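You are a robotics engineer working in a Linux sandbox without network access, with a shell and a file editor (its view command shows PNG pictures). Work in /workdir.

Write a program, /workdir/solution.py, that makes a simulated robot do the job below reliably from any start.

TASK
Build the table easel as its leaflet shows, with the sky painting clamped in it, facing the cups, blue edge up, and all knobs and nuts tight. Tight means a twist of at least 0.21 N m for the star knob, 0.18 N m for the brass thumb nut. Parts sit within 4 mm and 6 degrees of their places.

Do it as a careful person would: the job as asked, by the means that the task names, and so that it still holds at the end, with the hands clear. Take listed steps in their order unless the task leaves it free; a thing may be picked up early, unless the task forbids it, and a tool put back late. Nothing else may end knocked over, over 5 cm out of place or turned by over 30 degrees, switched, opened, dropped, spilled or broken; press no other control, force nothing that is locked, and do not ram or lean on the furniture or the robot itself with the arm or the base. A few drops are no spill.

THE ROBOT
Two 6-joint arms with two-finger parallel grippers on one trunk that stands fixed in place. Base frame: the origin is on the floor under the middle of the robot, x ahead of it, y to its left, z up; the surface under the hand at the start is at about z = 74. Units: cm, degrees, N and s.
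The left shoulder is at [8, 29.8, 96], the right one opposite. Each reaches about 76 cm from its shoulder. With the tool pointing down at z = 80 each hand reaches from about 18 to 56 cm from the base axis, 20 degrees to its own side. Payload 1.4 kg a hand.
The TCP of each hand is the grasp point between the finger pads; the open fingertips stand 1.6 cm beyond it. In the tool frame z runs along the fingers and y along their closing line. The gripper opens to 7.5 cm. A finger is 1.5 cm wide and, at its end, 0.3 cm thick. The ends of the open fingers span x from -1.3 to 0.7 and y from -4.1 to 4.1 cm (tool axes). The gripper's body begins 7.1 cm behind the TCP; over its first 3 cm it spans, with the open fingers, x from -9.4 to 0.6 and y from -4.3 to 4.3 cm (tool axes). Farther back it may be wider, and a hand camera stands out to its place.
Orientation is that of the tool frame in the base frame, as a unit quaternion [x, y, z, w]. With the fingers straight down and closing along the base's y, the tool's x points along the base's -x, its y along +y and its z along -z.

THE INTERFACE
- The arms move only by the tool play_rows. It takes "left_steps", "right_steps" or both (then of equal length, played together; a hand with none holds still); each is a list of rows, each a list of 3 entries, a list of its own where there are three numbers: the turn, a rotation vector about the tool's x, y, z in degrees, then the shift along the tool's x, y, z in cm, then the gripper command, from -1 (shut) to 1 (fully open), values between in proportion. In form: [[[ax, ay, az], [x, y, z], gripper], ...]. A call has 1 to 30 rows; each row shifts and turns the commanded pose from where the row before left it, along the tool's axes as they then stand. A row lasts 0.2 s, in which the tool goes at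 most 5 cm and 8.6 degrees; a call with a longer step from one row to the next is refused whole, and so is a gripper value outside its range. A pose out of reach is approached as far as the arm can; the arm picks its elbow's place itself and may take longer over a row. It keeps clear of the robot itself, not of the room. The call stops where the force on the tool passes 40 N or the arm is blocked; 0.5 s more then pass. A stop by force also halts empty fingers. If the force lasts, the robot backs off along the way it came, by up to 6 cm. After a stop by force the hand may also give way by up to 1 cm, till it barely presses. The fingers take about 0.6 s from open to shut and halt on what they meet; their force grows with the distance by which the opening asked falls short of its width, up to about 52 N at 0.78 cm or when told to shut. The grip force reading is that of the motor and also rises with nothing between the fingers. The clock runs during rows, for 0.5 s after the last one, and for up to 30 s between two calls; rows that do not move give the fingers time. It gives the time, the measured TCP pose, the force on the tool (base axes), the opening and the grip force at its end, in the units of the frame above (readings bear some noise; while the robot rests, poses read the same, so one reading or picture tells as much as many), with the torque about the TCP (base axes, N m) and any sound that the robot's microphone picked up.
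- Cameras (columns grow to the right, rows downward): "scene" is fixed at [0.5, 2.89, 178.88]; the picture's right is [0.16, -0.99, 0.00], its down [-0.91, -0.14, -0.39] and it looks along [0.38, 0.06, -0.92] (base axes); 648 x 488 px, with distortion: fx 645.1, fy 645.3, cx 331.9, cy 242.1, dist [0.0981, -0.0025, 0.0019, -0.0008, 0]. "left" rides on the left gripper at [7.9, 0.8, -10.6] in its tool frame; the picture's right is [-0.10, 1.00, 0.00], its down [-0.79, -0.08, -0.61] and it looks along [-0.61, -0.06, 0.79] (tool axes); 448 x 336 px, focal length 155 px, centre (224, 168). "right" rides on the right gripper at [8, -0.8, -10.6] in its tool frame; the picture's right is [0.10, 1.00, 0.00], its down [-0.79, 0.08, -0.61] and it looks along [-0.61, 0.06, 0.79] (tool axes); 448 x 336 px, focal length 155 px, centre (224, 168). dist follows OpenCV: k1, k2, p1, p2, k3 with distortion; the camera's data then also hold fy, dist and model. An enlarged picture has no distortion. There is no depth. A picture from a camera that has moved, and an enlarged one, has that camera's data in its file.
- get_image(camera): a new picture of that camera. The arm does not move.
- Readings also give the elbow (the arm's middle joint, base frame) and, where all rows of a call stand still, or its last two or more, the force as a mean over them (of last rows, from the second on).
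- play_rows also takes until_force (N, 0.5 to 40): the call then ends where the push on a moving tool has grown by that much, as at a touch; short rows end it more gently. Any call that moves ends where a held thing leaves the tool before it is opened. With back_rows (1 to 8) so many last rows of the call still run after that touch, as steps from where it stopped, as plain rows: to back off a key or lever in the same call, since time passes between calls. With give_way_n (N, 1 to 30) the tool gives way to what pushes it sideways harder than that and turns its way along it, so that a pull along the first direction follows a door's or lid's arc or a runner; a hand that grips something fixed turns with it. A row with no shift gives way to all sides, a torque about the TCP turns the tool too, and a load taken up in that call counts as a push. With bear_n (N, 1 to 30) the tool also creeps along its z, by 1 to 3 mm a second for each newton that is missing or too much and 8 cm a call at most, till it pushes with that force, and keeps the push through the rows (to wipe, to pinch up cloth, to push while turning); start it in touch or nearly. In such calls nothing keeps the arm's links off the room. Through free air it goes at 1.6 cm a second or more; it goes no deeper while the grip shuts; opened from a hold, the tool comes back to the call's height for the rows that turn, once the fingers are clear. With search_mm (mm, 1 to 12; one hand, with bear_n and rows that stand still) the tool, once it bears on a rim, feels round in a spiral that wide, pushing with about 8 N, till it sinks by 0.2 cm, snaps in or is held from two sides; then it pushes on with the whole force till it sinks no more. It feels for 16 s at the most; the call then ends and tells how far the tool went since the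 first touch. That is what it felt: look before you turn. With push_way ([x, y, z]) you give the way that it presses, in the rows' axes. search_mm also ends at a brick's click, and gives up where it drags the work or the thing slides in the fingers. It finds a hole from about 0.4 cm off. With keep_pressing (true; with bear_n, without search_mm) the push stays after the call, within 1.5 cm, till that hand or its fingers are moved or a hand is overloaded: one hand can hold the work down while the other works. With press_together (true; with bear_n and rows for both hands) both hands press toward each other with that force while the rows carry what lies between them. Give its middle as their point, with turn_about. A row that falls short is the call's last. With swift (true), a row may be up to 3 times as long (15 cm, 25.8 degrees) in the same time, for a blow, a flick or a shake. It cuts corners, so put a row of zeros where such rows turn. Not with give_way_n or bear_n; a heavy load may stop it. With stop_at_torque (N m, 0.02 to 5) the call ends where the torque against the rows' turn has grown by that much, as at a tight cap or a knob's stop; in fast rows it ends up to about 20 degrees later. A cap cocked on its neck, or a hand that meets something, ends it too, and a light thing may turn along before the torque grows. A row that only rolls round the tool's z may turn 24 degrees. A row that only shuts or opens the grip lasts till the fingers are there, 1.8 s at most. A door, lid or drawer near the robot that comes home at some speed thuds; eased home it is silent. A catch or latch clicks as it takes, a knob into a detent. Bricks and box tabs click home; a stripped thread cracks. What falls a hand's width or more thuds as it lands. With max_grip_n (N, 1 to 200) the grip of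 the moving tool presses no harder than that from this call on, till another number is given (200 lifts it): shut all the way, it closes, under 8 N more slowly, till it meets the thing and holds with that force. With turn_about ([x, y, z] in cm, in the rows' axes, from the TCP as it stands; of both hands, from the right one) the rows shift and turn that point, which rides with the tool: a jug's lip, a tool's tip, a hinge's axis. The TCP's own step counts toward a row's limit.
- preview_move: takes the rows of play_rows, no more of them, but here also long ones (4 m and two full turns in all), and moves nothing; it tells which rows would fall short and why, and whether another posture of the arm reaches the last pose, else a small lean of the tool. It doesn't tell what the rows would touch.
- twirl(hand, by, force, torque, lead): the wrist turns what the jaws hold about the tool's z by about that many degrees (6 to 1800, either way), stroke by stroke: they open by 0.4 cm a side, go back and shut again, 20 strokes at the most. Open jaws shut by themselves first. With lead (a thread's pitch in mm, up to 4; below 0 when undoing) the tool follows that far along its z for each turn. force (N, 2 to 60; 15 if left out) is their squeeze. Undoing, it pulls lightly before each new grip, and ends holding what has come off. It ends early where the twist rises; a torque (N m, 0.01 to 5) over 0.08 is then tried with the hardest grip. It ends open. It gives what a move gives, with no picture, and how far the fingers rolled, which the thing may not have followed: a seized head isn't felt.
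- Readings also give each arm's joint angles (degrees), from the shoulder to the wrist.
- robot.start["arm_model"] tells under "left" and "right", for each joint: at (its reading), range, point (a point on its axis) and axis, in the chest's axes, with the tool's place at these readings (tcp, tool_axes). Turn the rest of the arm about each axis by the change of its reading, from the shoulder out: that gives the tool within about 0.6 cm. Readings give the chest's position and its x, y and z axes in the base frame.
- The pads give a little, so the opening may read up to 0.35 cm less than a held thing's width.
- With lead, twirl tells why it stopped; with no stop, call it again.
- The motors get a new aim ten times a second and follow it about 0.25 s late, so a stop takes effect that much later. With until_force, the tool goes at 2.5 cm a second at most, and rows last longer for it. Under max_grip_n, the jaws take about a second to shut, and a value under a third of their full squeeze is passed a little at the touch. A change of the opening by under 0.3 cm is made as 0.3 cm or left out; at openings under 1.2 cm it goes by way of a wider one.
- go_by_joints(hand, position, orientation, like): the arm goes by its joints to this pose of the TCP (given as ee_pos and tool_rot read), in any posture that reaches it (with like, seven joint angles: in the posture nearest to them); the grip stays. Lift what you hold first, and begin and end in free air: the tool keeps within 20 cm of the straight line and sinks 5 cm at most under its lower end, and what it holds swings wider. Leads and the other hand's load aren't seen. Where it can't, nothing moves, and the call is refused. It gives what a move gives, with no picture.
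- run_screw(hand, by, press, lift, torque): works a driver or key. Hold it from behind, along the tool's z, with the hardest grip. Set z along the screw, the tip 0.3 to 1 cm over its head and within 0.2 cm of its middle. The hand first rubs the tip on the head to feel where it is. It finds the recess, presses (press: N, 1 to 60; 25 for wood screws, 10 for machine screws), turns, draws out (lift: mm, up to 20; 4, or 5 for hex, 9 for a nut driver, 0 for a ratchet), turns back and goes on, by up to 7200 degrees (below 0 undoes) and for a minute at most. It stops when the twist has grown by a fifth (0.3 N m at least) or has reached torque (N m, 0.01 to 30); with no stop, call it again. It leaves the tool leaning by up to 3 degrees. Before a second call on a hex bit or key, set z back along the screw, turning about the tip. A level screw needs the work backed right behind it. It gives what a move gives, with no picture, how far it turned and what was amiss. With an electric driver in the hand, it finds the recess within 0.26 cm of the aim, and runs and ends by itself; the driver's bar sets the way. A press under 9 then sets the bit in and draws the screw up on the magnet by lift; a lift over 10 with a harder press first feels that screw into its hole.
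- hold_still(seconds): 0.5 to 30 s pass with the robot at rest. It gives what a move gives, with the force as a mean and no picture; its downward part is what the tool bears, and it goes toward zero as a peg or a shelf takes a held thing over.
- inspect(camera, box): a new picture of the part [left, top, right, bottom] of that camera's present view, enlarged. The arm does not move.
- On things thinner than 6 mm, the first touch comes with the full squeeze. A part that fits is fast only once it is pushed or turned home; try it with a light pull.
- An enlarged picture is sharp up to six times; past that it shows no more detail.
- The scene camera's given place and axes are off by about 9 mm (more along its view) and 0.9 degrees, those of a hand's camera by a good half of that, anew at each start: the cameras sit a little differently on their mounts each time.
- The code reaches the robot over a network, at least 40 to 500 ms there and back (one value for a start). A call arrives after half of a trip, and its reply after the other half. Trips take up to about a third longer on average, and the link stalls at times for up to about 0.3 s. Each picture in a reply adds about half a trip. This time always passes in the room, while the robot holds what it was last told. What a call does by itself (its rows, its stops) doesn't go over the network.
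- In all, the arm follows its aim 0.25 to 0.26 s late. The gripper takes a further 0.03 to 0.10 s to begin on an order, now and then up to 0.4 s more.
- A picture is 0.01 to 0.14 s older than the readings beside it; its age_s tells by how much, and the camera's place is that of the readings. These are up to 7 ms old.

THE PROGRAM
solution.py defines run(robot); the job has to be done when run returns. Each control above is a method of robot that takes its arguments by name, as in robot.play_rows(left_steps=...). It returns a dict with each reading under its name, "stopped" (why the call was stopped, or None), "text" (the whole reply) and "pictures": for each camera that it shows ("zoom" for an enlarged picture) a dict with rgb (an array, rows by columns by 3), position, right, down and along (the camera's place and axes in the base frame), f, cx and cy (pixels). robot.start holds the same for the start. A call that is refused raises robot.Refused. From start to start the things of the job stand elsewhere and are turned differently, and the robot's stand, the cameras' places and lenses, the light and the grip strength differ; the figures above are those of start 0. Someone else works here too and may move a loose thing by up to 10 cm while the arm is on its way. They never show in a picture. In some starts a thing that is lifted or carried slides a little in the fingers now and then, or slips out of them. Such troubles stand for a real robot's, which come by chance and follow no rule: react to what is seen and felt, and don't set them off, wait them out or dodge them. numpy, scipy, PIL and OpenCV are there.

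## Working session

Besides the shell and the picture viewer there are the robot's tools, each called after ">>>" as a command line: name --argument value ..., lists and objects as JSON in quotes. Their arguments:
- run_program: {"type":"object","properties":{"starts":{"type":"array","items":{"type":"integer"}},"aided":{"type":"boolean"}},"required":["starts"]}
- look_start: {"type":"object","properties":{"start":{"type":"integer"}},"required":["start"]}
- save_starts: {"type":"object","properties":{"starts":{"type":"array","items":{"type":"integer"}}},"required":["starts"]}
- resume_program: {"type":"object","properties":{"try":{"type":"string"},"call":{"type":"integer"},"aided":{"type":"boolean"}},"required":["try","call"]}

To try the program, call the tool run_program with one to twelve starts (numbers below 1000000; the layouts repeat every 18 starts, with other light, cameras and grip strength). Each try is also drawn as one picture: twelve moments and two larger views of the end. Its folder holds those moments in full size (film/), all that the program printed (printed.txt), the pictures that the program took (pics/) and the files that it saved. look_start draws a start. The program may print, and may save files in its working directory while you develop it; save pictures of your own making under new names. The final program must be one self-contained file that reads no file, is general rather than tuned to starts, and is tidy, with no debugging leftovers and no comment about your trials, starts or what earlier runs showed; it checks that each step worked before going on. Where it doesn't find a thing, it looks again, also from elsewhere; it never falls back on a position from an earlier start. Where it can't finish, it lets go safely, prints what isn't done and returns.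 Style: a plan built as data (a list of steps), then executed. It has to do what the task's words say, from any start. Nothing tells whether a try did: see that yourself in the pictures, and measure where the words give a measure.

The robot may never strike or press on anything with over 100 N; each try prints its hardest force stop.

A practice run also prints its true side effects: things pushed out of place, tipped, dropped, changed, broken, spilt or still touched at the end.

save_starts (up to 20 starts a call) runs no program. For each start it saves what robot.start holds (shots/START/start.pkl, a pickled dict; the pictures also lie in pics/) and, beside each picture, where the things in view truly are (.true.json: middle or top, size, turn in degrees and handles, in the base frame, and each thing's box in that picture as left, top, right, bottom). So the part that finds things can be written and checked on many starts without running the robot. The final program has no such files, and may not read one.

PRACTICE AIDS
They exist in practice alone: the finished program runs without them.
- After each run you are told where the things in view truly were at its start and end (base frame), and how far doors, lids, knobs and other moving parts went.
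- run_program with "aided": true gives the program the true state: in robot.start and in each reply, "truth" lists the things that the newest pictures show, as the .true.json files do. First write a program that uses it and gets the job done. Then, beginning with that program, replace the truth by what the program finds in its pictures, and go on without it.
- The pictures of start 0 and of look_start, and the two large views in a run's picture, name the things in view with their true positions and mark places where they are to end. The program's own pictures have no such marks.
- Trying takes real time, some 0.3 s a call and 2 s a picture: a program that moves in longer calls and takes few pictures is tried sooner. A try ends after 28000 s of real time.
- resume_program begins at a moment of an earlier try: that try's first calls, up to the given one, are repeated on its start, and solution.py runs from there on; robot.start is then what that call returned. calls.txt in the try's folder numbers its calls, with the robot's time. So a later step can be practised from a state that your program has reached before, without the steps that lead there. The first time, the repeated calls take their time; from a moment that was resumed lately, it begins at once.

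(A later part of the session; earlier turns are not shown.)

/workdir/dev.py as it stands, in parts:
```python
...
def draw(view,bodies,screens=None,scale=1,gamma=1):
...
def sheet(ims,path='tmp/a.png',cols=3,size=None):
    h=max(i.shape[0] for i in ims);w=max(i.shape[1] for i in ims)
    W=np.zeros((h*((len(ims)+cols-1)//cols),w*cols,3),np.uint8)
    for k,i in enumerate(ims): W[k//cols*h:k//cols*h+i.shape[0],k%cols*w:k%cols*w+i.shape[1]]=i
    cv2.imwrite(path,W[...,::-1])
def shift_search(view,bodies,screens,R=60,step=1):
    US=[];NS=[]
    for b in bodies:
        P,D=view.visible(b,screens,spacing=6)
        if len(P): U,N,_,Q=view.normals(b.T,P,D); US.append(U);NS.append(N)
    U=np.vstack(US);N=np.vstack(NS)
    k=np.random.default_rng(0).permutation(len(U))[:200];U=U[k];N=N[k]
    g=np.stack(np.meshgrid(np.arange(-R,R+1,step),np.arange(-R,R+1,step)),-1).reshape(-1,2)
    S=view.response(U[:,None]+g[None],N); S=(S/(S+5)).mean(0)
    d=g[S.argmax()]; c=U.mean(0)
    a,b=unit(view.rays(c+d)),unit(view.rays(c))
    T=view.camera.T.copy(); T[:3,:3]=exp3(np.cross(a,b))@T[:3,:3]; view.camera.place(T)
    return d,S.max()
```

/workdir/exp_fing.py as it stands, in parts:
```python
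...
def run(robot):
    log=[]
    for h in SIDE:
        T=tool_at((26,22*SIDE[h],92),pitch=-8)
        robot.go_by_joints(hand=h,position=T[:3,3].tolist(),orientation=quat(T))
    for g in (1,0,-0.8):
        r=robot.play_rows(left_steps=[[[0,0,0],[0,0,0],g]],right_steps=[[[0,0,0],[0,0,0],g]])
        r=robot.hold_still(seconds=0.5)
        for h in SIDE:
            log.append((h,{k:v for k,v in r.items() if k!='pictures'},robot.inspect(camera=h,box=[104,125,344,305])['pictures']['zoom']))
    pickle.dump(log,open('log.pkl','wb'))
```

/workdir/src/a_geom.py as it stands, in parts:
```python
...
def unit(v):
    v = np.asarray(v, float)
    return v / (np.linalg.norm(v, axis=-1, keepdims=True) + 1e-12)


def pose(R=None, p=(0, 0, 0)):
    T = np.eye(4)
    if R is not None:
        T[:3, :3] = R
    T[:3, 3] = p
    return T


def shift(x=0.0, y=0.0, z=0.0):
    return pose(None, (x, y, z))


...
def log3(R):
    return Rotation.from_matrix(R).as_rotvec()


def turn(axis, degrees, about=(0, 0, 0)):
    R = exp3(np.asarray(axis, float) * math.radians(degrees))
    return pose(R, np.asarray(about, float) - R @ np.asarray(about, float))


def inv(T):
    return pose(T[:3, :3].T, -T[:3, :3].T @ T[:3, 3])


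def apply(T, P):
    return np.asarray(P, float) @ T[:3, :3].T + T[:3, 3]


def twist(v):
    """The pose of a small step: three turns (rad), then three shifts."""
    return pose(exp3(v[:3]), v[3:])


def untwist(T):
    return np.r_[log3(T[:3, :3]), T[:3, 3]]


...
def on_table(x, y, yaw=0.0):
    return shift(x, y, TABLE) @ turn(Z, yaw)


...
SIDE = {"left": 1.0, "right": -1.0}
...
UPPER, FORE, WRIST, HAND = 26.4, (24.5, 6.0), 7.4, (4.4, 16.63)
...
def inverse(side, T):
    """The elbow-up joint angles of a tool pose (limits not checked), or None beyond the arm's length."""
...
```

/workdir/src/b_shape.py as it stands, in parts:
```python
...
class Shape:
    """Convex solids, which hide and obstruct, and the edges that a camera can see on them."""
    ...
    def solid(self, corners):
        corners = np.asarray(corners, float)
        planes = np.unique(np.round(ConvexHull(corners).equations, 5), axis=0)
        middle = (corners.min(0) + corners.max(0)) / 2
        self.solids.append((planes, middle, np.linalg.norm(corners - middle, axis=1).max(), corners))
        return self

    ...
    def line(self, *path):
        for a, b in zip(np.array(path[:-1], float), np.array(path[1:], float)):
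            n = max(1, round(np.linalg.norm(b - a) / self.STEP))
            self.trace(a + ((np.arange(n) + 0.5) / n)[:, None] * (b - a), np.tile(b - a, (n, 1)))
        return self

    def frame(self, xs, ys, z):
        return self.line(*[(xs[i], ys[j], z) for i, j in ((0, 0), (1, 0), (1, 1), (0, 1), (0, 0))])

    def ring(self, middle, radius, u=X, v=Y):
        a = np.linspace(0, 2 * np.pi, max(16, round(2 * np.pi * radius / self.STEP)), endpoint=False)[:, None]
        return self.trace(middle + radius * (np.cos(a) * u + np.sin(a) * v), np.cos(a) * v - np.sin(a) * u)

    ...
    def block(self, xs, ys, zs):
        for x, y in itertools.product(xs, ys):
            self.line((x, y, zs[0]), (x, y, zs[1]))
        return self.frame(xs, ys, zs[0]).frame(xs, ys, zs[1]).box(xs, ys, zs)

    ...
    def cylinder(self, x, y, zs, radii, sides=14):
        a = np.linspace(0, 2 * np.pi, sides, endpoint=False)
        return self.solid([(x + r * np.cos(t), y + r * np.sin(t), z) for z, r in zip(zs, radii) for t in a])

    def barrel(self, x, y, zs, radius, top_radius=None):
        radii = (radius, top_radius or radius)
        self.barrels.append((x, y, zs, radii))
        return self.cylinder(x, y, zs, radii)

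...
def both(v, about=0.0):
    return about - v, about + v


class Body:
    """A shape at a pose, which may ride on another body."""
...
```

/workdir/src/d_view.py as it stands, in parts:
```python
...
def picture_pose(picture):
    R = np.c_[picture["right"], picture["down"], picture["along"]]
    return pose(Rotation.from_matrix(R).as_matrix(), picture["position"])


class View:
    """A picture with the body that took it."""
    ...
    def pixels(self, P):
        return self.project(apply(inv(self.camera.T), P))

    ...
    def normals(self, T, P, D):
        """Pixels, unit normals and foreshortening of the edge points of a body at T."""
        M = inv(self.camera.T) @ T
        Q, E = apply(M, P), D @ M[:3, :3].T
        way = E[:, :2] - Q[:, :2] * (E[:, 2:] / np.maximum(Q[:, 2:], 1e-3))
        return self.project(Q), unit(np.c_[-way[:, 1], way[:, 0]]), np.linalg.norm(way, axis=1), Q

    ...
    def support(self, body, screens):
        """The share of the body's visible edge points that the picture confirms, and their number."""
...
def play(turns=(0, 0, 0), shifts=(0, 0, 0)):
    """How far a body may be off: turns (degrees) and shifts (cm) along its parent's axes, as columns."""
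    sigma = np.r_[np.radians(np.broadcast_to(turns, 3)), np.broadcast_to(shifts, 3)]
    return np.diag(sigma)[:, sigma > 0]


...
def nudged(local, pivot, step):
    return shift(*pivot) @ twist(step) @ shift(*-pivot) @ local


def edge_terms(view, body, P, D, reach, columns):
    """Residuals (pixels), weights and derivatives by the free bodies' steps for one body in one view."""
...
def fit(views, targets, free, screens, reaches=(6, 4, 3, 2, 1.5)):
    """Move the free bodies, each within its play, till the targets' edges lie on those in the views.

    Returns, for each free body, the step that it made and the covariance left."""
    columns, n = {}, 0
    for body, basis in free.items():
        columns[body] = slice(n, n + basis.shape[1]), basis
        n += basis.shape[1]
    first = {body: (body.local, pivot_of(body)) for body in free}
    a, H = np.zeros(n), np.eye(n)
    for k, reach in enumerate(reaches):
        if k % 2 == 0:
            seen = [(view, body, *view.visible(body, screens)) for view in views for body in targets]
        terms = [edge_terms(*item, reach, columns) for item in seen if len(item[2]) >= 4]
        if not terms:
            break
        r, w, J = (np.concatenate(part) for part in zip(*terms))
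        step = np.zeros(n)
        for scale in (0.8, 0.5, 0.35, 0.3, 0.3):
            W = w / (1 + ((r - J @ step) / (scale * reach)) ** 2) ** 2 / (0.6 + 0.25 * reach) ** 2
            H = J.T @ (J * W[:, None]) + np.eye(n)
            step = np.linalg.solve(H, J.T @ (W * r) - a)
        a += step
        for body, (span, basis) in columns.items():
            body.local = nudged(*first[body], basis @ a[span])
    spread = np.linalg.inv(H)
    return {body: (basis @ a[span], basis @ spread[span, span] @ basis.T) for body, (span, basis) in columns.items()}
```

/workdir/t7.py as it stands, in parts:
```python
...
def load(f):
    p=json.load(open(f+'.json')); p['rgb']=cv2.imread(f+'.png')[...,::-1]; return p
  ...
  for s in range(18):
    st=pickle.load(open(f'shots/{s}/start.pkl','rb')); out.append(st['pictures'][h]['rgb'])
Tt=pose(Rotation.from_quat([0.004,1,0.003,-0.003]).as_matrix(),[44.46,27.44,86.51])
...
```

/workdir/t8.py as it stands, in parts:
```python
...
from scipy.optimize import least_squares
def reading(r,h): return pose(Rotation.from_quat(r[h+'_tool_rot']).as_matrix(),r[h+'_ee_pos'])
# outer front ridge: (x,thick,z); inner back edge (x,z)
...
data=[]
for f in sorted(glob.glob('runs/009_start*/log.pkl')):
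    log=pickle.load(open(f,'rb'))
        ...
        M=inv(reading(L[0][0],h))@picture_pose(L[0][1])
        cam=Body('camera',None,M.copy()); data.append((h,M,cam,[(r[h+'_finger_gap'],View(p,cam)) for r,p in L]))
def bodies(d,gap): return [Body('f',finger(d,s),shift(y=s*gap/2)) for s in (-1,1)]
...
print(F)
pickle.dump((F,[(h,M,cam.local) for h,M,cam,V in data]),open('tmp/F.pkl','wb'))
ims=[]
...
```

View /workdir/tmp/a.png

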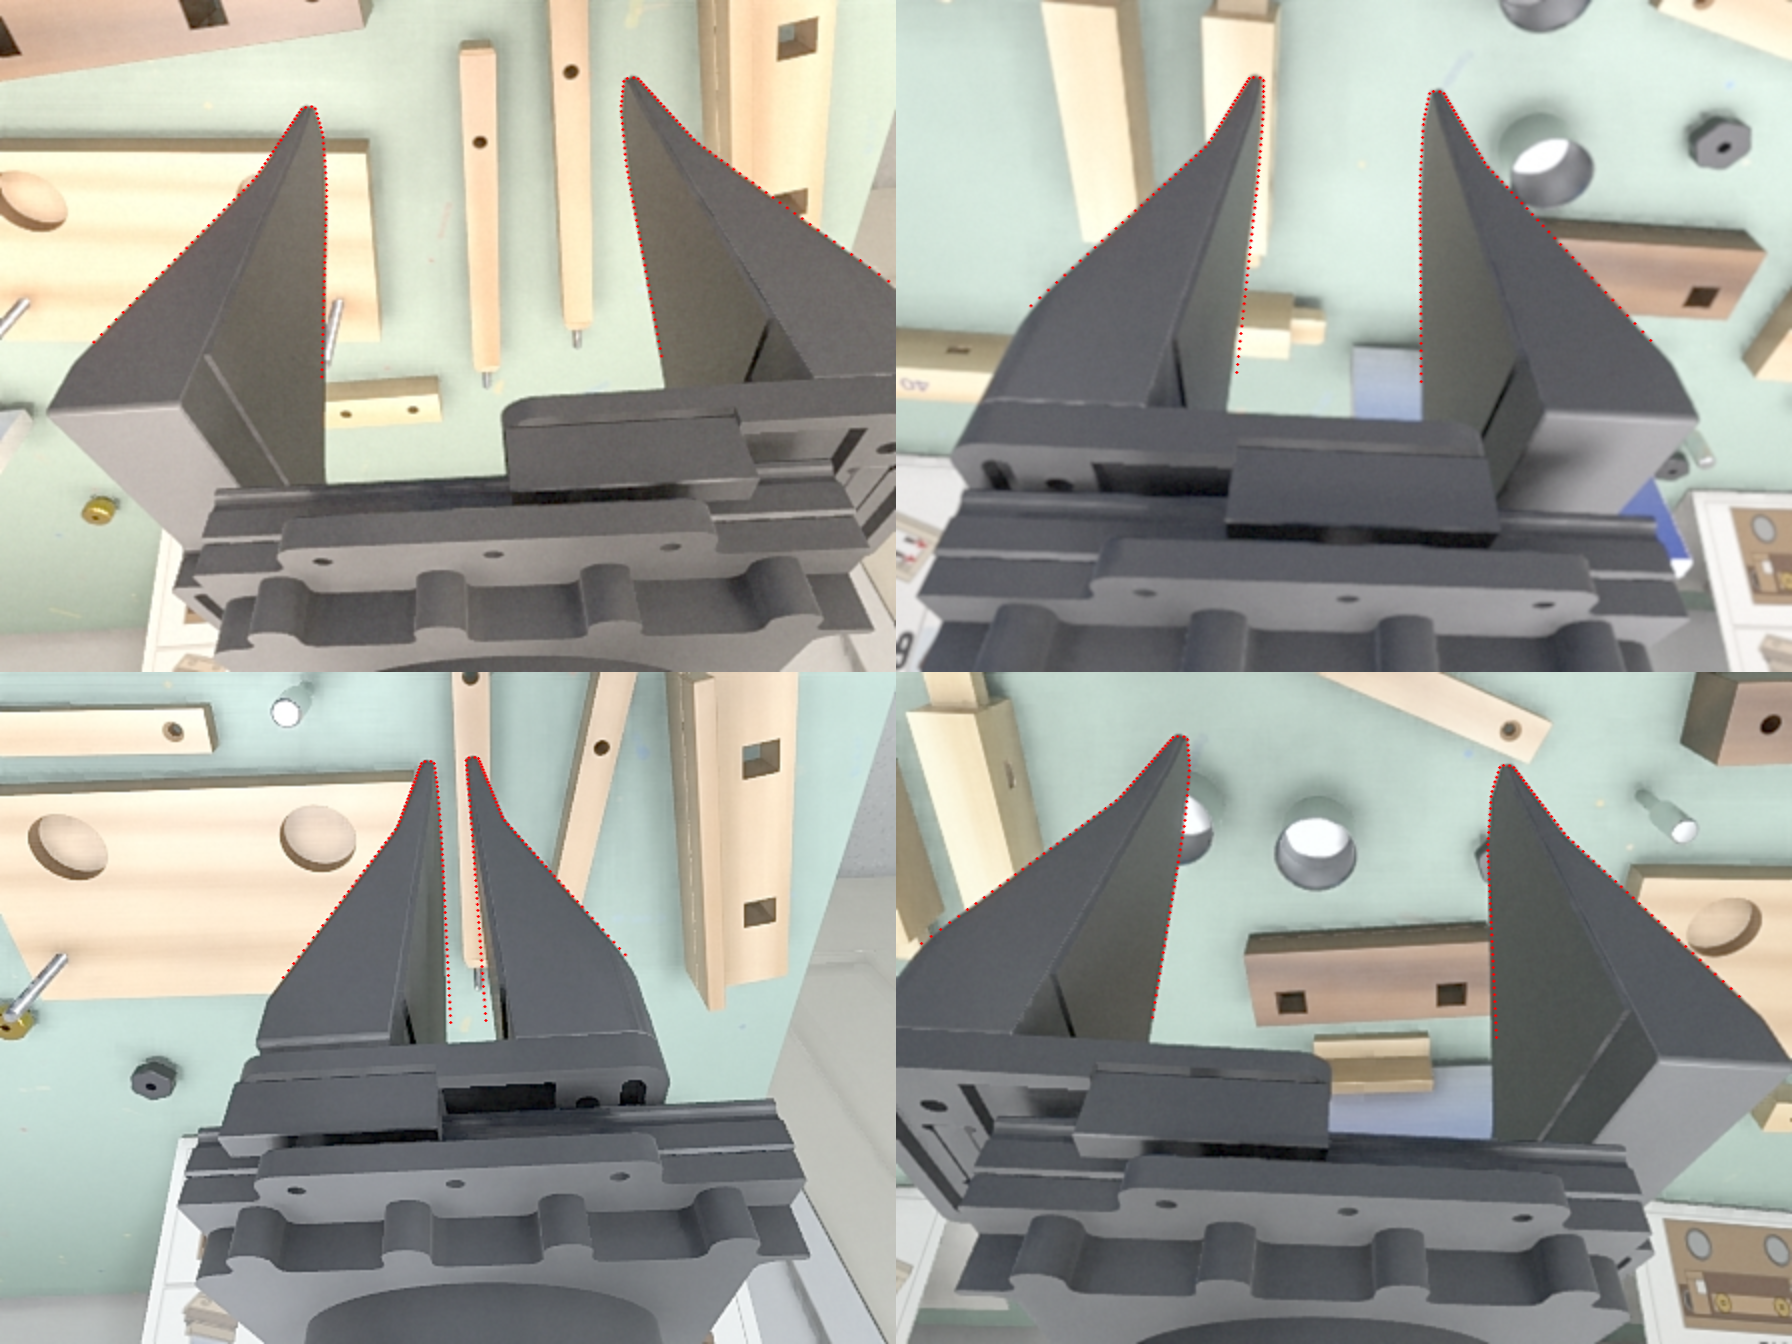

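```bash
cd /workdir; cat > t9.py <<'EOF'
exec(open('dev.py').read())
def reading(r,h): return pose(Rotation.from_quat(r[h+'_tool_rot']).as_matrix(),r[h+'_ee_pos'])
F0,ms=pickle.load(open('tmp/F.pkl','rb'))
# vertices: outer ridge top, knee, outer tip, inner tip, back tip, back knee, back top
Vx=np.array([[.74,2.4,-5.0],[.75,.72,-1.19],[.59,.3,1.55],[.59,0,1.6],[-.26,0,1.6],[-1.28,0.03,.7],[-3.5,.15,-3.3]])
def samples(Vx,s):
    P=[];D=[]
    for a,b,n in zip(Vx[:-1],Vx[1:],(24,18,3,5,6,22)):
        t=(np.arange(n)+.5)/n; P.append(a+t[:,None]*(b-a)); D.append(np.tile(unit(b-a),(n,1)))
    return np.vstack(P)*(1,s,1),np.vstack(D)*(1,s,1)
data=[];i=0
for f in sorted(glob.glob('runs/009_start*/log.pkl')):
    log=pickle.load(open(f,'rb'))
    for h in SIDE:
        L=[(r,p) for hh,r,p in log if hh==h]
        cam=Body('camera',None,ms[i][2]); data.append((h,ms[i][1],cam,[(r[h+'_finger_gap'],View(p,cam)) for r,p in L])); i+=1
Mn={h:np.mean([M for hh,M,_,_ in data if hh==h],0) for h in SIDE}
for h in SIDE: print(h,Mn[h][:3,3].round(3).tolist(),np.degrees(log3(Mn[h][:3,:3])).round(3).tolist())
for s in (0,1,3,7,9,10,11,12,14,15,16,17):
    st=pickle.load(open(f'shots/{s}/start.pkl','rb'))
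    for h in SIDE:
        p=st['pictures'][h]; M=inv(reading(st,h))@picture_pose(p); cam=Body('camera',None,M.copy()); data.append((h,M,cam,[(st[h+'_finger_gap'],View(p,cam))]))
V0=Vx.copy(); nv=Vx.size; n=nv+6*len(data)
sv=np.full(Vx.shape,.5); sv[3,1]=sv[4,1]=.05; sv[3,2]=.03; sv[0,2]=sv[6,2]=.02
for it,reach in enumerate([6,6,6,5,5,4,4,3,3,3,2,2,2,2]):
    H=np.zeros((n,n));g=np.zeros(n);res=[]
    H[:nv,:nv]+=np.diag(1/sv.ravel()**2); g[:nv]-=(Vx-V0).ravel()/sv.ravel()**2
    for k,(h,M,cam,V) in enumerate(data):
        sp=slice(nv+6*k,nv+6*k+6)
        cur=np.r_[log3(cam.local[:3,:3]@M[:3,:3].T),cam.local[:3,3]-M[:3,3]]; Pn=np.diag(1/np.r_[[np.radians(.3)]*3,[.3]*3]**2)
        H[sp,sp]+=Pn; g[sp]-=Pn@cur
        for gap,v in V:
            for s in (-1,1):
                b=Body('f',None,shift(y=s*gap/2)); P,D=samples(Vx,s)
                r,w,Jc=edge_terms(v,b,P,D,reach,{cam:(slice(0,6),np.eye(6))})
                U,N,_,_=v.normals(b.T,P,D)
                J=np.zeros((len(P),n)); J[:,sp]=Jc
                for j in range(nv):
                    W=Vx.copy().ravel(); W[j]+=1e-3
                    J[:,j]=((v.pixels(apply(b.T,samples(W.reshape(-1,3),s)[0]))-U)*N).sum(1)/1e-3
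                w=w/(1+(r/(.5*reach))**2)**2/1.0
                if gap<2: w[-28:]*=(s*SIDE[h]*0+1)
                H+=J.T@(J*w[:,None]); g+=J.T@(w*r); res.append(np.abs(r[w>0]))
    st=np.linalg.solve(H,g)
    if it>=3: Vx=Vx+st[:nv].reshape(-1,3)
    else:
        st[nv:]=np.linalg.solve(H[nv:,nv:],g[nv:])
    for k,(h,M,cam,V) in enumerate(data): cam.local=nudged(cam.local,cam.local[:3,3].copy(),st[nv+6*k:nv+6*k+6])
    E=np.array([np.r_[np.degrees(log3(cam.local[:3,:3]@M[:3,:3].T)),cam.local[:3,3]-M[:3,3]] for h,M,cam,V in data])
print(np.median(np.concatenate(res)),E.mean(0),E.std(0)); print(E[:12]); print(Vx.round(2).tolist())
EOF
time python3 t9.py
```

```text
left [7.952, 0.772, -10.684] [-28.438, -31.326, 91.735]
right [7.962, -0.77, -10.668] [-30.634, -27.76, 81.079]
0.09521249149542713 [ 0.01  0.02  0.02  0.01 -0.01  0.14] [0.22 0.21 0.22 0.32 0.25 0.54]
[[-0.17 -0.29  0.34  0.05 -0.54  0.16]
 [ 0.53 -0.05  0.12 -0.08  0.11  0.52]
 [ 0.21  0.29  0.13  0.02 -0.55  0.42]
 [ 0.06  0.07  0.5  -0.6   0.09  0.66]
 [-0.06 -0.19  0.04  0.15 -0.09 -0.44]
 [-0.32  0.08 -0.   -0.57  0.13  0.68]
 [-0.25 -0.57  0.7   0.02 -0.46  1.08]
 [-0.01 -0.27 -0.24 -0.4  -0.11  0.03]
 [-0.19 -0.02 -0.14  0.23 -0.21 -0.07]
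 [-0.    0.29  0.54  0.31 -0.1  -0.28]
 [ 0.5   0.41 -0.28  0.22  0.17  0.44]
 [ 0.13 -0.13  0.    0.12 -0.46 -0.9 ]]
[[0.74, 2.28, -5.0], [0.72, 0.75, -1.29], [0.7, 0.27, 1.46], [0.62, 0.04, 1.55], [-0.34, -0.0, 1.36], [-1.59, 0.01, 0.08], [-4.66, 0.21, -3.3]]
real	0m7.127s
user	0m12.794s
sys	0m0.261s
```

```bash
cd /workdir; cat > src/c_parts.py <<'EOF'


# Each part's origin is the middle of its underside, x runs along it and its front is -y.
BOARD, BEAM, SOCKET = 1.8, 3.6, 3.0
STUD_X, STUD_Y, STUD_TOP = 10.0, 3.76, 7.0
POST_X, POST_TOP, POST_TIP, CROSS_HOLE = 5.0, 24.0, 26.2, 5.35
WELL_X, WELL_Y, WELL_DEPTH = 6.9, -4.05, 0.9
LEDGE, LEDGE_Y, CLAMP_Y = 2.1, 1.07, 0.98


def part_shapes():
    base = Shape().block(both(12.5), both(7.25), (0, BOARD))
    beam = Shape().block(both(12), both(2), (0, BEAM))
    ledge = Shape().bar(both(10.5), [(2.8, 0), (2.8, LEDGE), (-1.83, LEDGE), (-1.83, 3.85), (-2.77, 3.85), (-2.8, 0)])
    ledge.box(both(10.5), both(2.8), (0, LEDGE)).box(both(10.5), (-2.8, -1.83), (0, 3.85))
    clamp = Shape().bar(both(7.5), [(2.9, 0), (2.9, 2.3), (-2.9, 2.3), (-2.9, 0), (-2.3, 0), (-2.3, 0.7), (2.4, 0.7), (2.4, 0)])
    clamp.box(both(7.5), both(2.9), (0.7, 2.3)).box(both(7.5), (-2.9, -2.3), (0, 0.7)).box(both(7.5), (2.4, 2.9), (0, 0.7))
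    rail = Shape().block(both(6.8), both(1.2), (0, 1.2))
    post = Shape().block(both(0.9), both(0.9), (0.15, 23)).frame(both(0.6), both(0.6), POST_TOP)
    post.solid([(a * w, b * w, z) for a in (-1, 1) for b in (-1, 1) for w, z in ((0.9, 23), (0.6, POST_TOP))])
    post.barrel(0, 0, (POST_TOP, POST_TIP - 0.1), 0.3).ring((0, 0, POST_TIP - 0.1), 0.28)
    for k in (-1, 1):
        base.barrel(k * STUD_X, STUD_Y, (BOARD, STUD_TOP - 0.15), 0.39).ring((k * STUD_X, STUD_Y, STUD_TOP - 0.15), 0.37)
        base.ring((k * WELL_X, WELL_Y, BOARD), 2.06)
        beam.ring((k * STUD_X, 0, BEAM), 0.5).frame(both(0.95, k * POST_X), both(0.95), BEAM)
        ledge.frame(both(0.95, k * POST_X), both(0.95, LEDGE_Y), LEDGE)
        clamp.frame(both(0.95, k * POST_X), both(0.95, CLAMP_Y), 2.3)
        rail.ring((k * POST_X, 0, 1.2), 0.68)
        post.ring((0, k * 0.9, CROSS_HOLE), 0.44, X, Z)
        for j in (-1, 1):
            post.line((k * 0.9, j * 0.9, 23), (k * 0.6, j * 0.6, POST_TOP))
    peg = Shape().barrel(0, 0, (0, 2.4), 0.39).barrel(0, 0, (2.4, 4.7), 0.7).ring((0, 0, 2.42), 0.7).ring((0, 0, 4.68), 0.68)
    cup = Shape().barrel(0, 0, (0, 3.4), 2.0, 2.1).ring((0, 0, 3.4), 2.16).ring((0, 0, 0.05), 2.0)
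    nut = Shape().barrel(0, 0, (0.6, 1.42), 1.3).barrel(0, 0, (0, 0.6), 0.73)
    nut.ring((0, 0, 0.6), 1.3).ring((0, 0, 1.45), 1.25).ring((0, 0, 1.5), 0.32)
    knob = Shape().barrel(0, 0, (0.45, 1.42), 1.53).barrel(0, 0, (0, 0.45), 0.8)
    knob.ring((0, 0, 0.45), 1.5).ring((0, 0, 1.45), 1.47).ring((0, 0, 1.5), 0.41)
    painting = Shape().block(both(9), both(0.88), (0, 13))
    return {"base": base, "beam": beam, "knob": knob, "upright": post, "peg": peg, "ledge": ledge,
            "painting": painting, "clamp": clamp, "rail": rail, "nut": nut, "cup": cup}


SHAPES = part_shapes()


def finger_shape(way):
    """One finger in the tool's axes, its pad at y = 0."""
    def piece(*corners):
        return shape.solid([(x, way * y, z) for x, ys, z in corners for y in ys])

    shape = Shape()
    shape.line(*[(x, way * y, z) for x, y, z in ((0.74, 2.28, -5.0), (0.72, 0.75, -1.29), (0.7, 0.27, 1.46), (0.62, 0.04, 1.55),
                                                 (-0.34, 0, 1.36), (-1.59, 0.01, 0.08), (-4.66, 0.21, -3.3))])
    piece((0.7, (0, 0.28), 1.55), (-0.35, (0, 0.25), 1.4), (0.72, (0, 0.75), -1.3), (-2.85, (0.1, 0.6), -1.3))
    piece((0.72, (0, 0.75), -1.3), (-2.85, (0.1, 0.6), -1.3), (0.74, (0.2, 2.2), -4.6), (-6.2, (0.2, 2.0), -4.6))
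    piece((0.75, (0.2, 2.7), -4.6), (-9.5, (0.2, 2.7), -4.6), (0.75, (-0.5, 2.7), -7.1), (-9.5, (-0.5, 2.7), -7.1))
    return shape


def hand_shape():
    hand = Shape().box((-9.4, 0.75), both(4.3), (-9.0, -5.7)).box((-9.4, -6.8), both(1.7), (-11.6, -9.0))
    return hand.cylinder(-HAND[0], 0, (-19.5, -9.0), (3.1, 3.1), 10).box((-1.5, 7.0), both(1.0), (-12.6, -11.0))


FINGERS = {way: finger_shape(way) for way in (-1, 1)}
HAND_SHAPE = hand_shape()
EOF
cat >> dev.py <<'EOF'
NAMES={'easel base':'base','foot beam':'beam','star knob':'knob','easel upright':'upright','ledge peg':'peg','canvas ledge':'ledge','sky painting':'painting','top clamp':'clamp','head rail':'rail','brass thumb nut':'nut','dipper cup':'cup'}
def truth_pose(t):
    T=on_table(t['centre'][0],t['centre'][1],t['yaw'])
    if t['name']=='easel upright': T=T@shift(0,-13.1,.9)@turn(X,-90)
    if t['name']=='sky painting': T=T@shift(z=.8)
    return T
def start_truth(s):
    T={}
    for c in ['scene','left','right']:
        for t in json.load(open(f'/workdir/shots/{s%18}/pics/000_{c}.true.json'))['things']: T[(t['name'],tuple(t['centre']))]=t
    return [Body(NAMES[t['name']],SHAPES[NAMES[t['name']]],truth_pose(t)) for t in T.values()]
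def read_pose(r,h): return pose(Rotation.from_quat(r[h+'_tool_rot']).as_matrix(),r[h+'_ee_pos'])
EOF
cat > t10.py <<'EOF'
exec(open('dev.py').read())
out={}
for s in (12,9,3):
    log=pickle.load(open(f'runs/006_start{s}/log.pkl','rb')); B=start_truth(s)
    big=[b for b in B if b.kind in('base','beam','upright','ledge','clamp','rail')]
    allv=[]
    for h in SIDE:
        L=[(r,p) for hh,r,p in log if hh==h]
        Ms=np.array([untwist(inv(read_pose(r,h))@picture_pose(p)) for r,p in L]); M=twist(Ms.mean(0)); print(h,Ms.mean(0)[3:].round(3).tolist(),np.degrees(Ms.mean(0)[:3]).round(3).tolist(),Ms.std(0))
        tool=Body('tool',None,np.eye(4)); cam=Body('camera',None,M.copy(),tool)
        fg=[Body('robot',FINGERS[w],shift(y=w*3.745),tool) for w in (-1,1)]
        fit([View(p,cam) for r,p in L[:10]],fg,{cam:play(.3,.4)},[],reaches=(8,8,6,5,4,3,2,2))
        for r,p in L:
            Tr=picture_pose(p)@inv(M); t=Body('tool',None,Tr.copy()); v=View(p,Body('camera',None,cam.local,t))
            scr=B+[Body('robot',FINGERS[w],shift(y=w*3.745),t) for w in (-1,1)]+[Body('robot',HAND_SHAPE,np.eye(4),t)]
            best=(-1,None)
            for rz in (-4,-2,0,2,4):
                t.local=Tr.copy(); c=Body('camera',None,v.camera.T@turn(Z,rz)); keep=v.camera; v.camera=c
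                d,sc=shift_search(v,big,scr,R=22); v.camera=keep
                if sc>best[0]: best=(sc,c.T)
            t.local=best[1]@inv(cam.local)
            fit([v],big,{t:play(3,2)},scr,reaches=(6,6,5,4,4,3,3,2,2,1.5))
            sup=[v.support(b,scr) for b in big]; sup=sum(a*n for a,n in sup)/max(1,sum(n for a,n in sup)),sum(n for a,n in sup)
            allv.append((h,Tr,t,v,scr,sup,r))
    good=[a for a in allv if a[5][0]>.6 and a[5][1]>150]; print(s,len(good),len(allv),np.round([a[5][0] for a in allv],2))
    for it in range(3):
        for b in big: fit([a[3] for a in good],[b],{b:play((0,0,.4),(.04,.04,0))},B,reaches=(1.5,))
        for a in good: cov=fit([a[3]],big,{a[2]:play(1,1)},a[4],reaches=(2,1.5))
    out[s]=[(a[0],a[1],a[2].local,np.sqrt(np.diag(fit([a[3]],big,{a[2]:play(1,1)},a[4],reaches=(1.5,))[a[2]][1])),a[6]) for a in good]
pickle.dump(out,open('tmp/calib.pkl','wb'))
sheet([draw(a[3],B,a[4],1.4) for a in good[::9][:6]])
EOF
time python3 t10.py
```

```text
left [7.95, 0.783, -10.67] [-28.422, -31.46, 91.785] [0.   0.   0.   0.02 0.02 0.02]
right [7.969, -0.704, -10.686] [-30.548, -27.835, 81.108] [0.   0.   0.   0.06 0.03 0.04]Traceback (most recent call last):
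  File "/workdir/t10.py", line 19, in <module>
    d,sc=shift_search(v,big,scr,R=22); v.camera=keep
         ~~~~~~~~~~~~^^^^^^^^^^^^^^^^
  File "<string>", line 24, in shift_search
    return _nx.concatenate(arrs, 0, dtype=dtype, casting=casting)
           ~~~~~~~~~~~~~~~^^^^^^^^^^^^^^^^^^^^^^^^^^^^^^^^^^^^^^^
ValueError: need at least one array to concatenate

real	0m17.449s
user	0m15.863s
sys	0m2.407s
```

View /workdir/tmp/a.png

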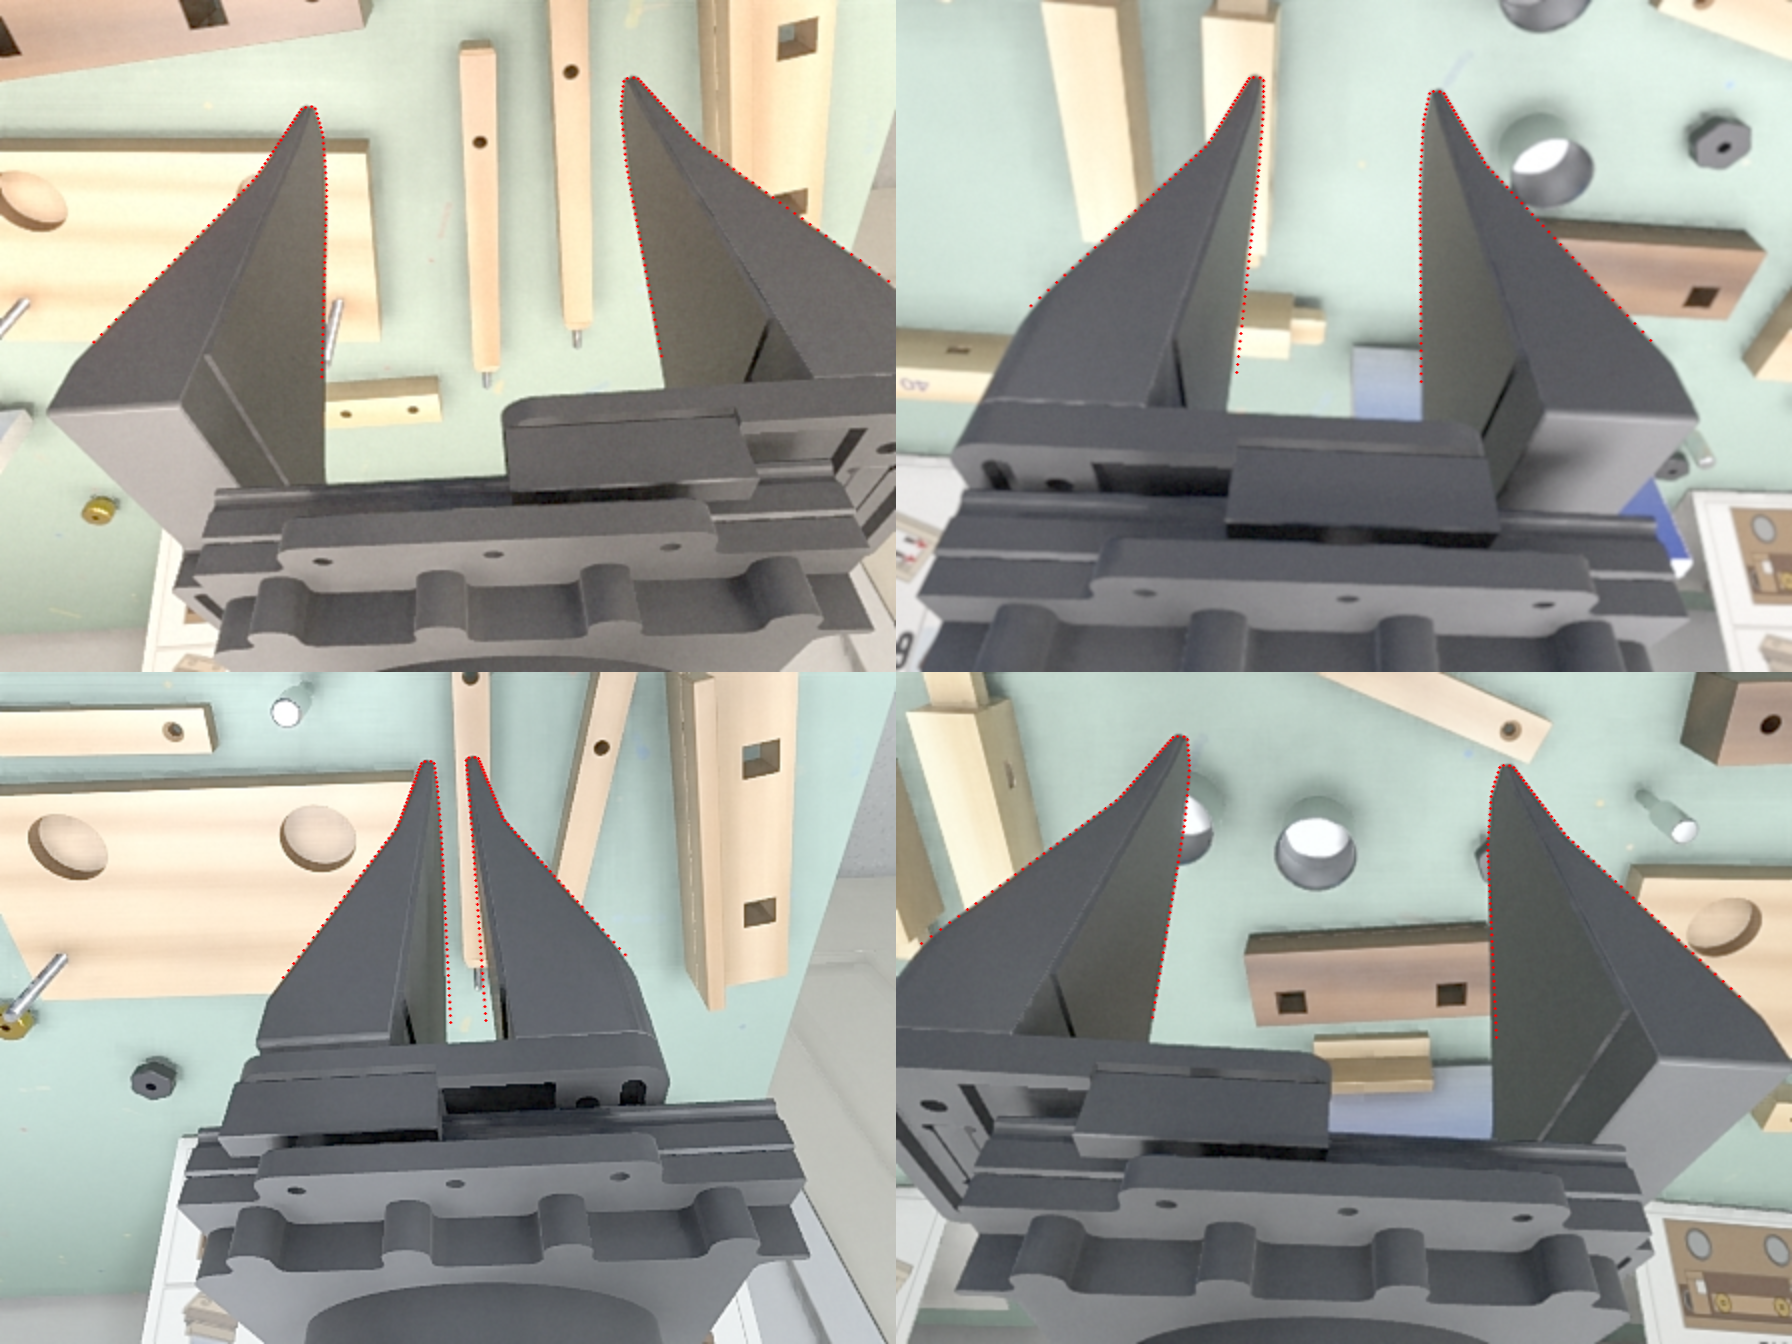

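```bash
cd /workdir; sed -i 's/^    U=np.vstack(US);N=np.vstack(NS)/    if not US: return None,0\n    U=np.vstack(US);N=np.vstack(NS)/' dev.py; sed -i 's/^    a, H = np.zeros(n), np.eye(n)/    a, H = np.zeros(n), np.eye(n)/' src/d_view.py
cat >> t10.py <<'EOF'
EOF
time python3 t10.py 2>&1 | cut -c1-200 | grep -v '^ '; cat > t11.py <<'EOF'
exec(open('dev.py').read())
out=pickle.load(open('tmp/calib.pkl','rb'))
for s in (12,9):
  for h in SIDE:
    print(s,h)
    for hh,Tr,Tt,sd,r in out[s][:]:
        if hh!=h or np.degrees(sd[:3]).max()>.08: continue
        q=inverse(h,Tr); qt=inverse(h,Tt)
        print(q.round(0),(qt-q),(Tt[:3,3]-Tr[:3,3]),np.degrees(log3(Tt[:3,:3]@Tr[:3,:3].T)))
    if s==9: break
EOF
python3 t11.py | tr -s ' ' | awk 'NR<=22 || (NR>34 && NR<48) || NR>62' | head -55
```

```text
left [7.95, 0.783, -10.67] [-28.422, -31.46, 91.785] [0.   0.   0.   0.02 0.02 0.02]
right [7.969, -0.704, -10.686] [-30.548, -27.835, 81.108] [0.   0.   0.   0.06 0.03 0.04]
12 52 68 [0.89 0.83 0.83 0.9  0.81 0.85 0.84 0.83 0.83 0.84 0.85 0.82 0.95 0.76 0.78 0.78 0.87 0.89 0.87 0.9  0.83 0.88 0.89 0.89 0.96 0.9  0.84 0.84 0.88 0.89 0.9  0.89 0.9
left [7.926, 0.77, -10.66] [-28.441, -31.436, 91.73] [0.   0.   0.   0.02 0.02 0.02]
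right [7.88, -0.855, -10.657] [-30.545, -27.782, 81.052] [0.   0.   0.   0.05 0.04 0.04]
9 67 68 [0.89 0.88 0.86 0.93 0.85 0.88 0.86 0.86 0.84 0.76 0.87 0.84 0.92 0.78 0.77 0.79 0.88 0.9  0.85 0.89 0.84 0.91 0.92 0.92 0.92 0.88 0.9  0.93 0.54 0.86 0.86 0.86 0.88
left [7.934, 0.794, -10.658] [-28.429, -31.293, 91.803] [0.   0.   0.   0.02 0.02 0.02]
right [7.915, -0.706, -10.646] [-30.599, -27.678, 81.138] [0.   0.   0.   0.05 0.03 0.03]
3 67 68 [0.93 0.9  0.9  0.89 0.77 0.89 0.88 0.88 0.81 0.86 0.84 0.88 0.95 0.82 0.82 0.81 0.9  0.87 0.85 0.9  0.79 0.92 0.9  0.89 0.92 0.8  0.9  0.9  0.83 0.83 0.83 0.84 0.78
12 left
12 right
9 left
real	1m19.039s
user	1m14.456s
sys	0m7.349s
```

```bash
cd /workdir; sed -i 's/>.08: continue/>.25: continue/' t11.py; python3 t11.py | tr -s ' ' | awk 'NR<=24 || (NR>34 && NR<46) || NR>62' | head -50
```

```text
12 left
[-18. 23. 89. 62. -5. 48.] [-0.13 -0.31 0.28 -0.27 1.78 1.89] [ 0.21 0.28 -0.05] [ 1.42 -0.62 1.96]
[-6. 8. 99. 72. 25. 61.] [-0.47 0.36 -0.29 0.02 1.55 2.39] [0.33 0.1 0.01] [ 1.43 -1.11 1.69]
[-16. 13. 97. 72. 10. 72.] [-0.39 -0.05 0.04 -0.2 1.87 2.21] [ 0.3 0.23 -0.05] [ 1.72 -1.18 1.68]
[ 3. 17. 81. 76. -14. -57.] [-0.33 0.9 -0.91 0.3 1.2 2.34] [ 0.12 0.06 -0.12] [0.88 0.86 2.07]
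[-43. 2. 122. 39. 48. 45.] [-1.15 -0.14 1.05 -0.49 2.83 3.01] [-0.1 0.04 0.04] [ 0.25 -2.81 1.56]
[-50. 13. 93. 69. 40. 85.] [-0.52 0.45 -0.18 0.28 2.24 2.5 ] [0.35 0.02 0.12] [ 0.53 -2.3 1.53]
[ 29. -10. 125. 40. -46. -84.] [-0.37 -0.18 0.62 -0.53 0.95 2.69] [-0.25 -0.11 -0.39] [-0.81 1.63 1.74]
[-43. 35. 69. 69. 9. 13.] [-0.51 0.32 -0.33 0.06 2.02 2.22] [ 0.15 -0.06 -0.04] [ 1.05 -1.42 1.9 ]
[-43. 35. 70. 69. 8. 13.] [-0.24 0.27 -0.19 -0.04 1.96 2.17] [ 0.25 0.09 -0.07] [ 1.04 -1.37 2.11]
[-43. 35. 70. 69. 9. 13.] [-0.52 0.18 -0.26 0.02 2.04 2.25] [ 0.15 -0.06 0.03] [ 0.98 -1.52 1.94]
[ 15. 5. 102. 64. -27. -46.] [-0.42 0.13 0.04 -0.34 1.23 2.52] [-0.04 -0. -0.14] [0.61 1.15 2. ]
[-57. 23. 79. 64. 37. 78.] [-0.55 0.42 -0.29 0.41 2.25 2.38] [ 0.24 -0.02 0.1 ] [ 0.18 -1.97 1.8 ]
[-21. 16. 90. 54. 4. 32.] [-0.35 -0.08 0.21 -0.21 2.02 2.36] [ 0.17 0.15 -0.05] [ 0.95 -0.7 2.53]
[-16. -8. 129. 21. -20. -9.] [ 0.3 -0.37 0.89 -0.71 1.01 1.81] [-0.03 0.35 -0.25] [-0.14 0.46 2.27]
[ 21. 28. 73. 81. -32. -69.] [-0.52 0.82 -0.92 0.11 1.12 2.47] [ 0.12 -0.04 -0.19] [0.69 1.66 1.51]
[ 21. 29. 73. 82. -32. -70.] [-0.71 0.89 -0.91 0.17 1.12 2.43] [ 0.12 -0.17 -0.24] [0.66 1.78 1.27]
[ 21. 28. 73. 81. -33. -69.] [-0.56 0.85 -0.92 0.1 1.04 2.5 ] [ 0.14 -0.09 -0.21] [0.59 1.69 1.49]
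[ 2. 20. 88. 69. -16. -13.] [-0.32 -0.06 0.21 -0.54 1.35 2.26] [ 0.08 0.04 -0.12] [1.2 0.24 1.95]
[-24. 25. 78. 78. -6. -20.] [-0.31 0.06 -0.07 -0.41 1.54 2.38] [ 0.17 0.02 -0.02] [ 1.32 -0.85 2.05]
[-24. 25. 78. 78. -6. -20.] [-0.23 -0.03 0.05 -0.43 1.57 2.31] [ 0.16 0.1 -0.02] [ 1.38 -0.85 2.04]
[-24. 24. 79. 77. -6. -20.] [-0.5 0.08 -0.16 -0.33 1.71 2.4 ] [ 0.15 -0.03 0.01] [ 1.48 -0.92 1.89]
[ 8. 9. 105. 65. 4. 47.] [-0.21 -0.08 0.29 -0.45 1.51 2.33] [ 0.14 0.24 -0.15] [ 1.49 -0.23 2.16]
12 right
[-18. 23. 89. 62. -5. 48.] [ 0.35 0.11 -0.1 0.31 0.69 2.16] [ 0.16 0.28 -0.06] [0.57 0.34 2.56]
[ -6. 8. 100. 72. 25. 62.] [ 0.6 0.1 -0.1 -0.09 0.22 2.04] [ 0.22 0.28 -0.03] [ 0.11 -0.96 2.45]
[-16. 14. 97. 72. 10. 72.] [ 0.31 0.54 -0.63 0.43 0.68 2.37] [ 0.36 0.23 -0.03] [ 0.75 -0.32 2.59]
[ 3. 16. 81. 75. -14. -57.] [ 0.27 -0.05 0.32 -0.09 -0.09 2.4 ] [-0.24 0.03 -0.1 ] [-0.41 0.73 2.57]
[-43. 2. 122. 39. 48. 44.] [ 0.36 -0.29 0.69 -0.38 0.75 1.9 ] [ 0.06 0.34 -0.08] [-0.7 -1.25 1.8 ]
[-50. 13. 93. 69. 39. 85.] [ 0.14 -0.27 0.5 0.21 0.86 2.33] [0.14 0.32 0.03] [-0.33 -1.23 1.99]
[ 28. -10. 125. 40. -46. -84.] [ 0.42 0.14 0.12 0.28 -0.5 2.58] [-0.3 -0.08 -0.18] [-2.21 1.52 1.83]
[-43. 35. 70. 68. 9. 13.] [-0.16 0.64 -0.23 0.42 1.09 2.72] [-0.04 0.04 -0.33] [ 0.83 -0.24 2.63]
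[-42. 35. 70. 69. 8. 13.] [ 0.12 0.64 -0.25 0.44 1.01 2.64] [ 0.07 0.18 -0.31] [ 0.82 -0.16 2.83]
[-43. 35. 70. 69. 9. 13.] [-0.09 0.71 -0.42 0.54 1.04 2.7 ] [ 0. 0.05 -0.29] [ 0.81 -0.2 2.68]
[ 15. 6. 102. 65. -27. -46.] [ 0.19 0.15 -0.01 0.04 -0.05 2.59] [-0.13 -0.08 -0.02] [-0.71 1.22 2.47]
```

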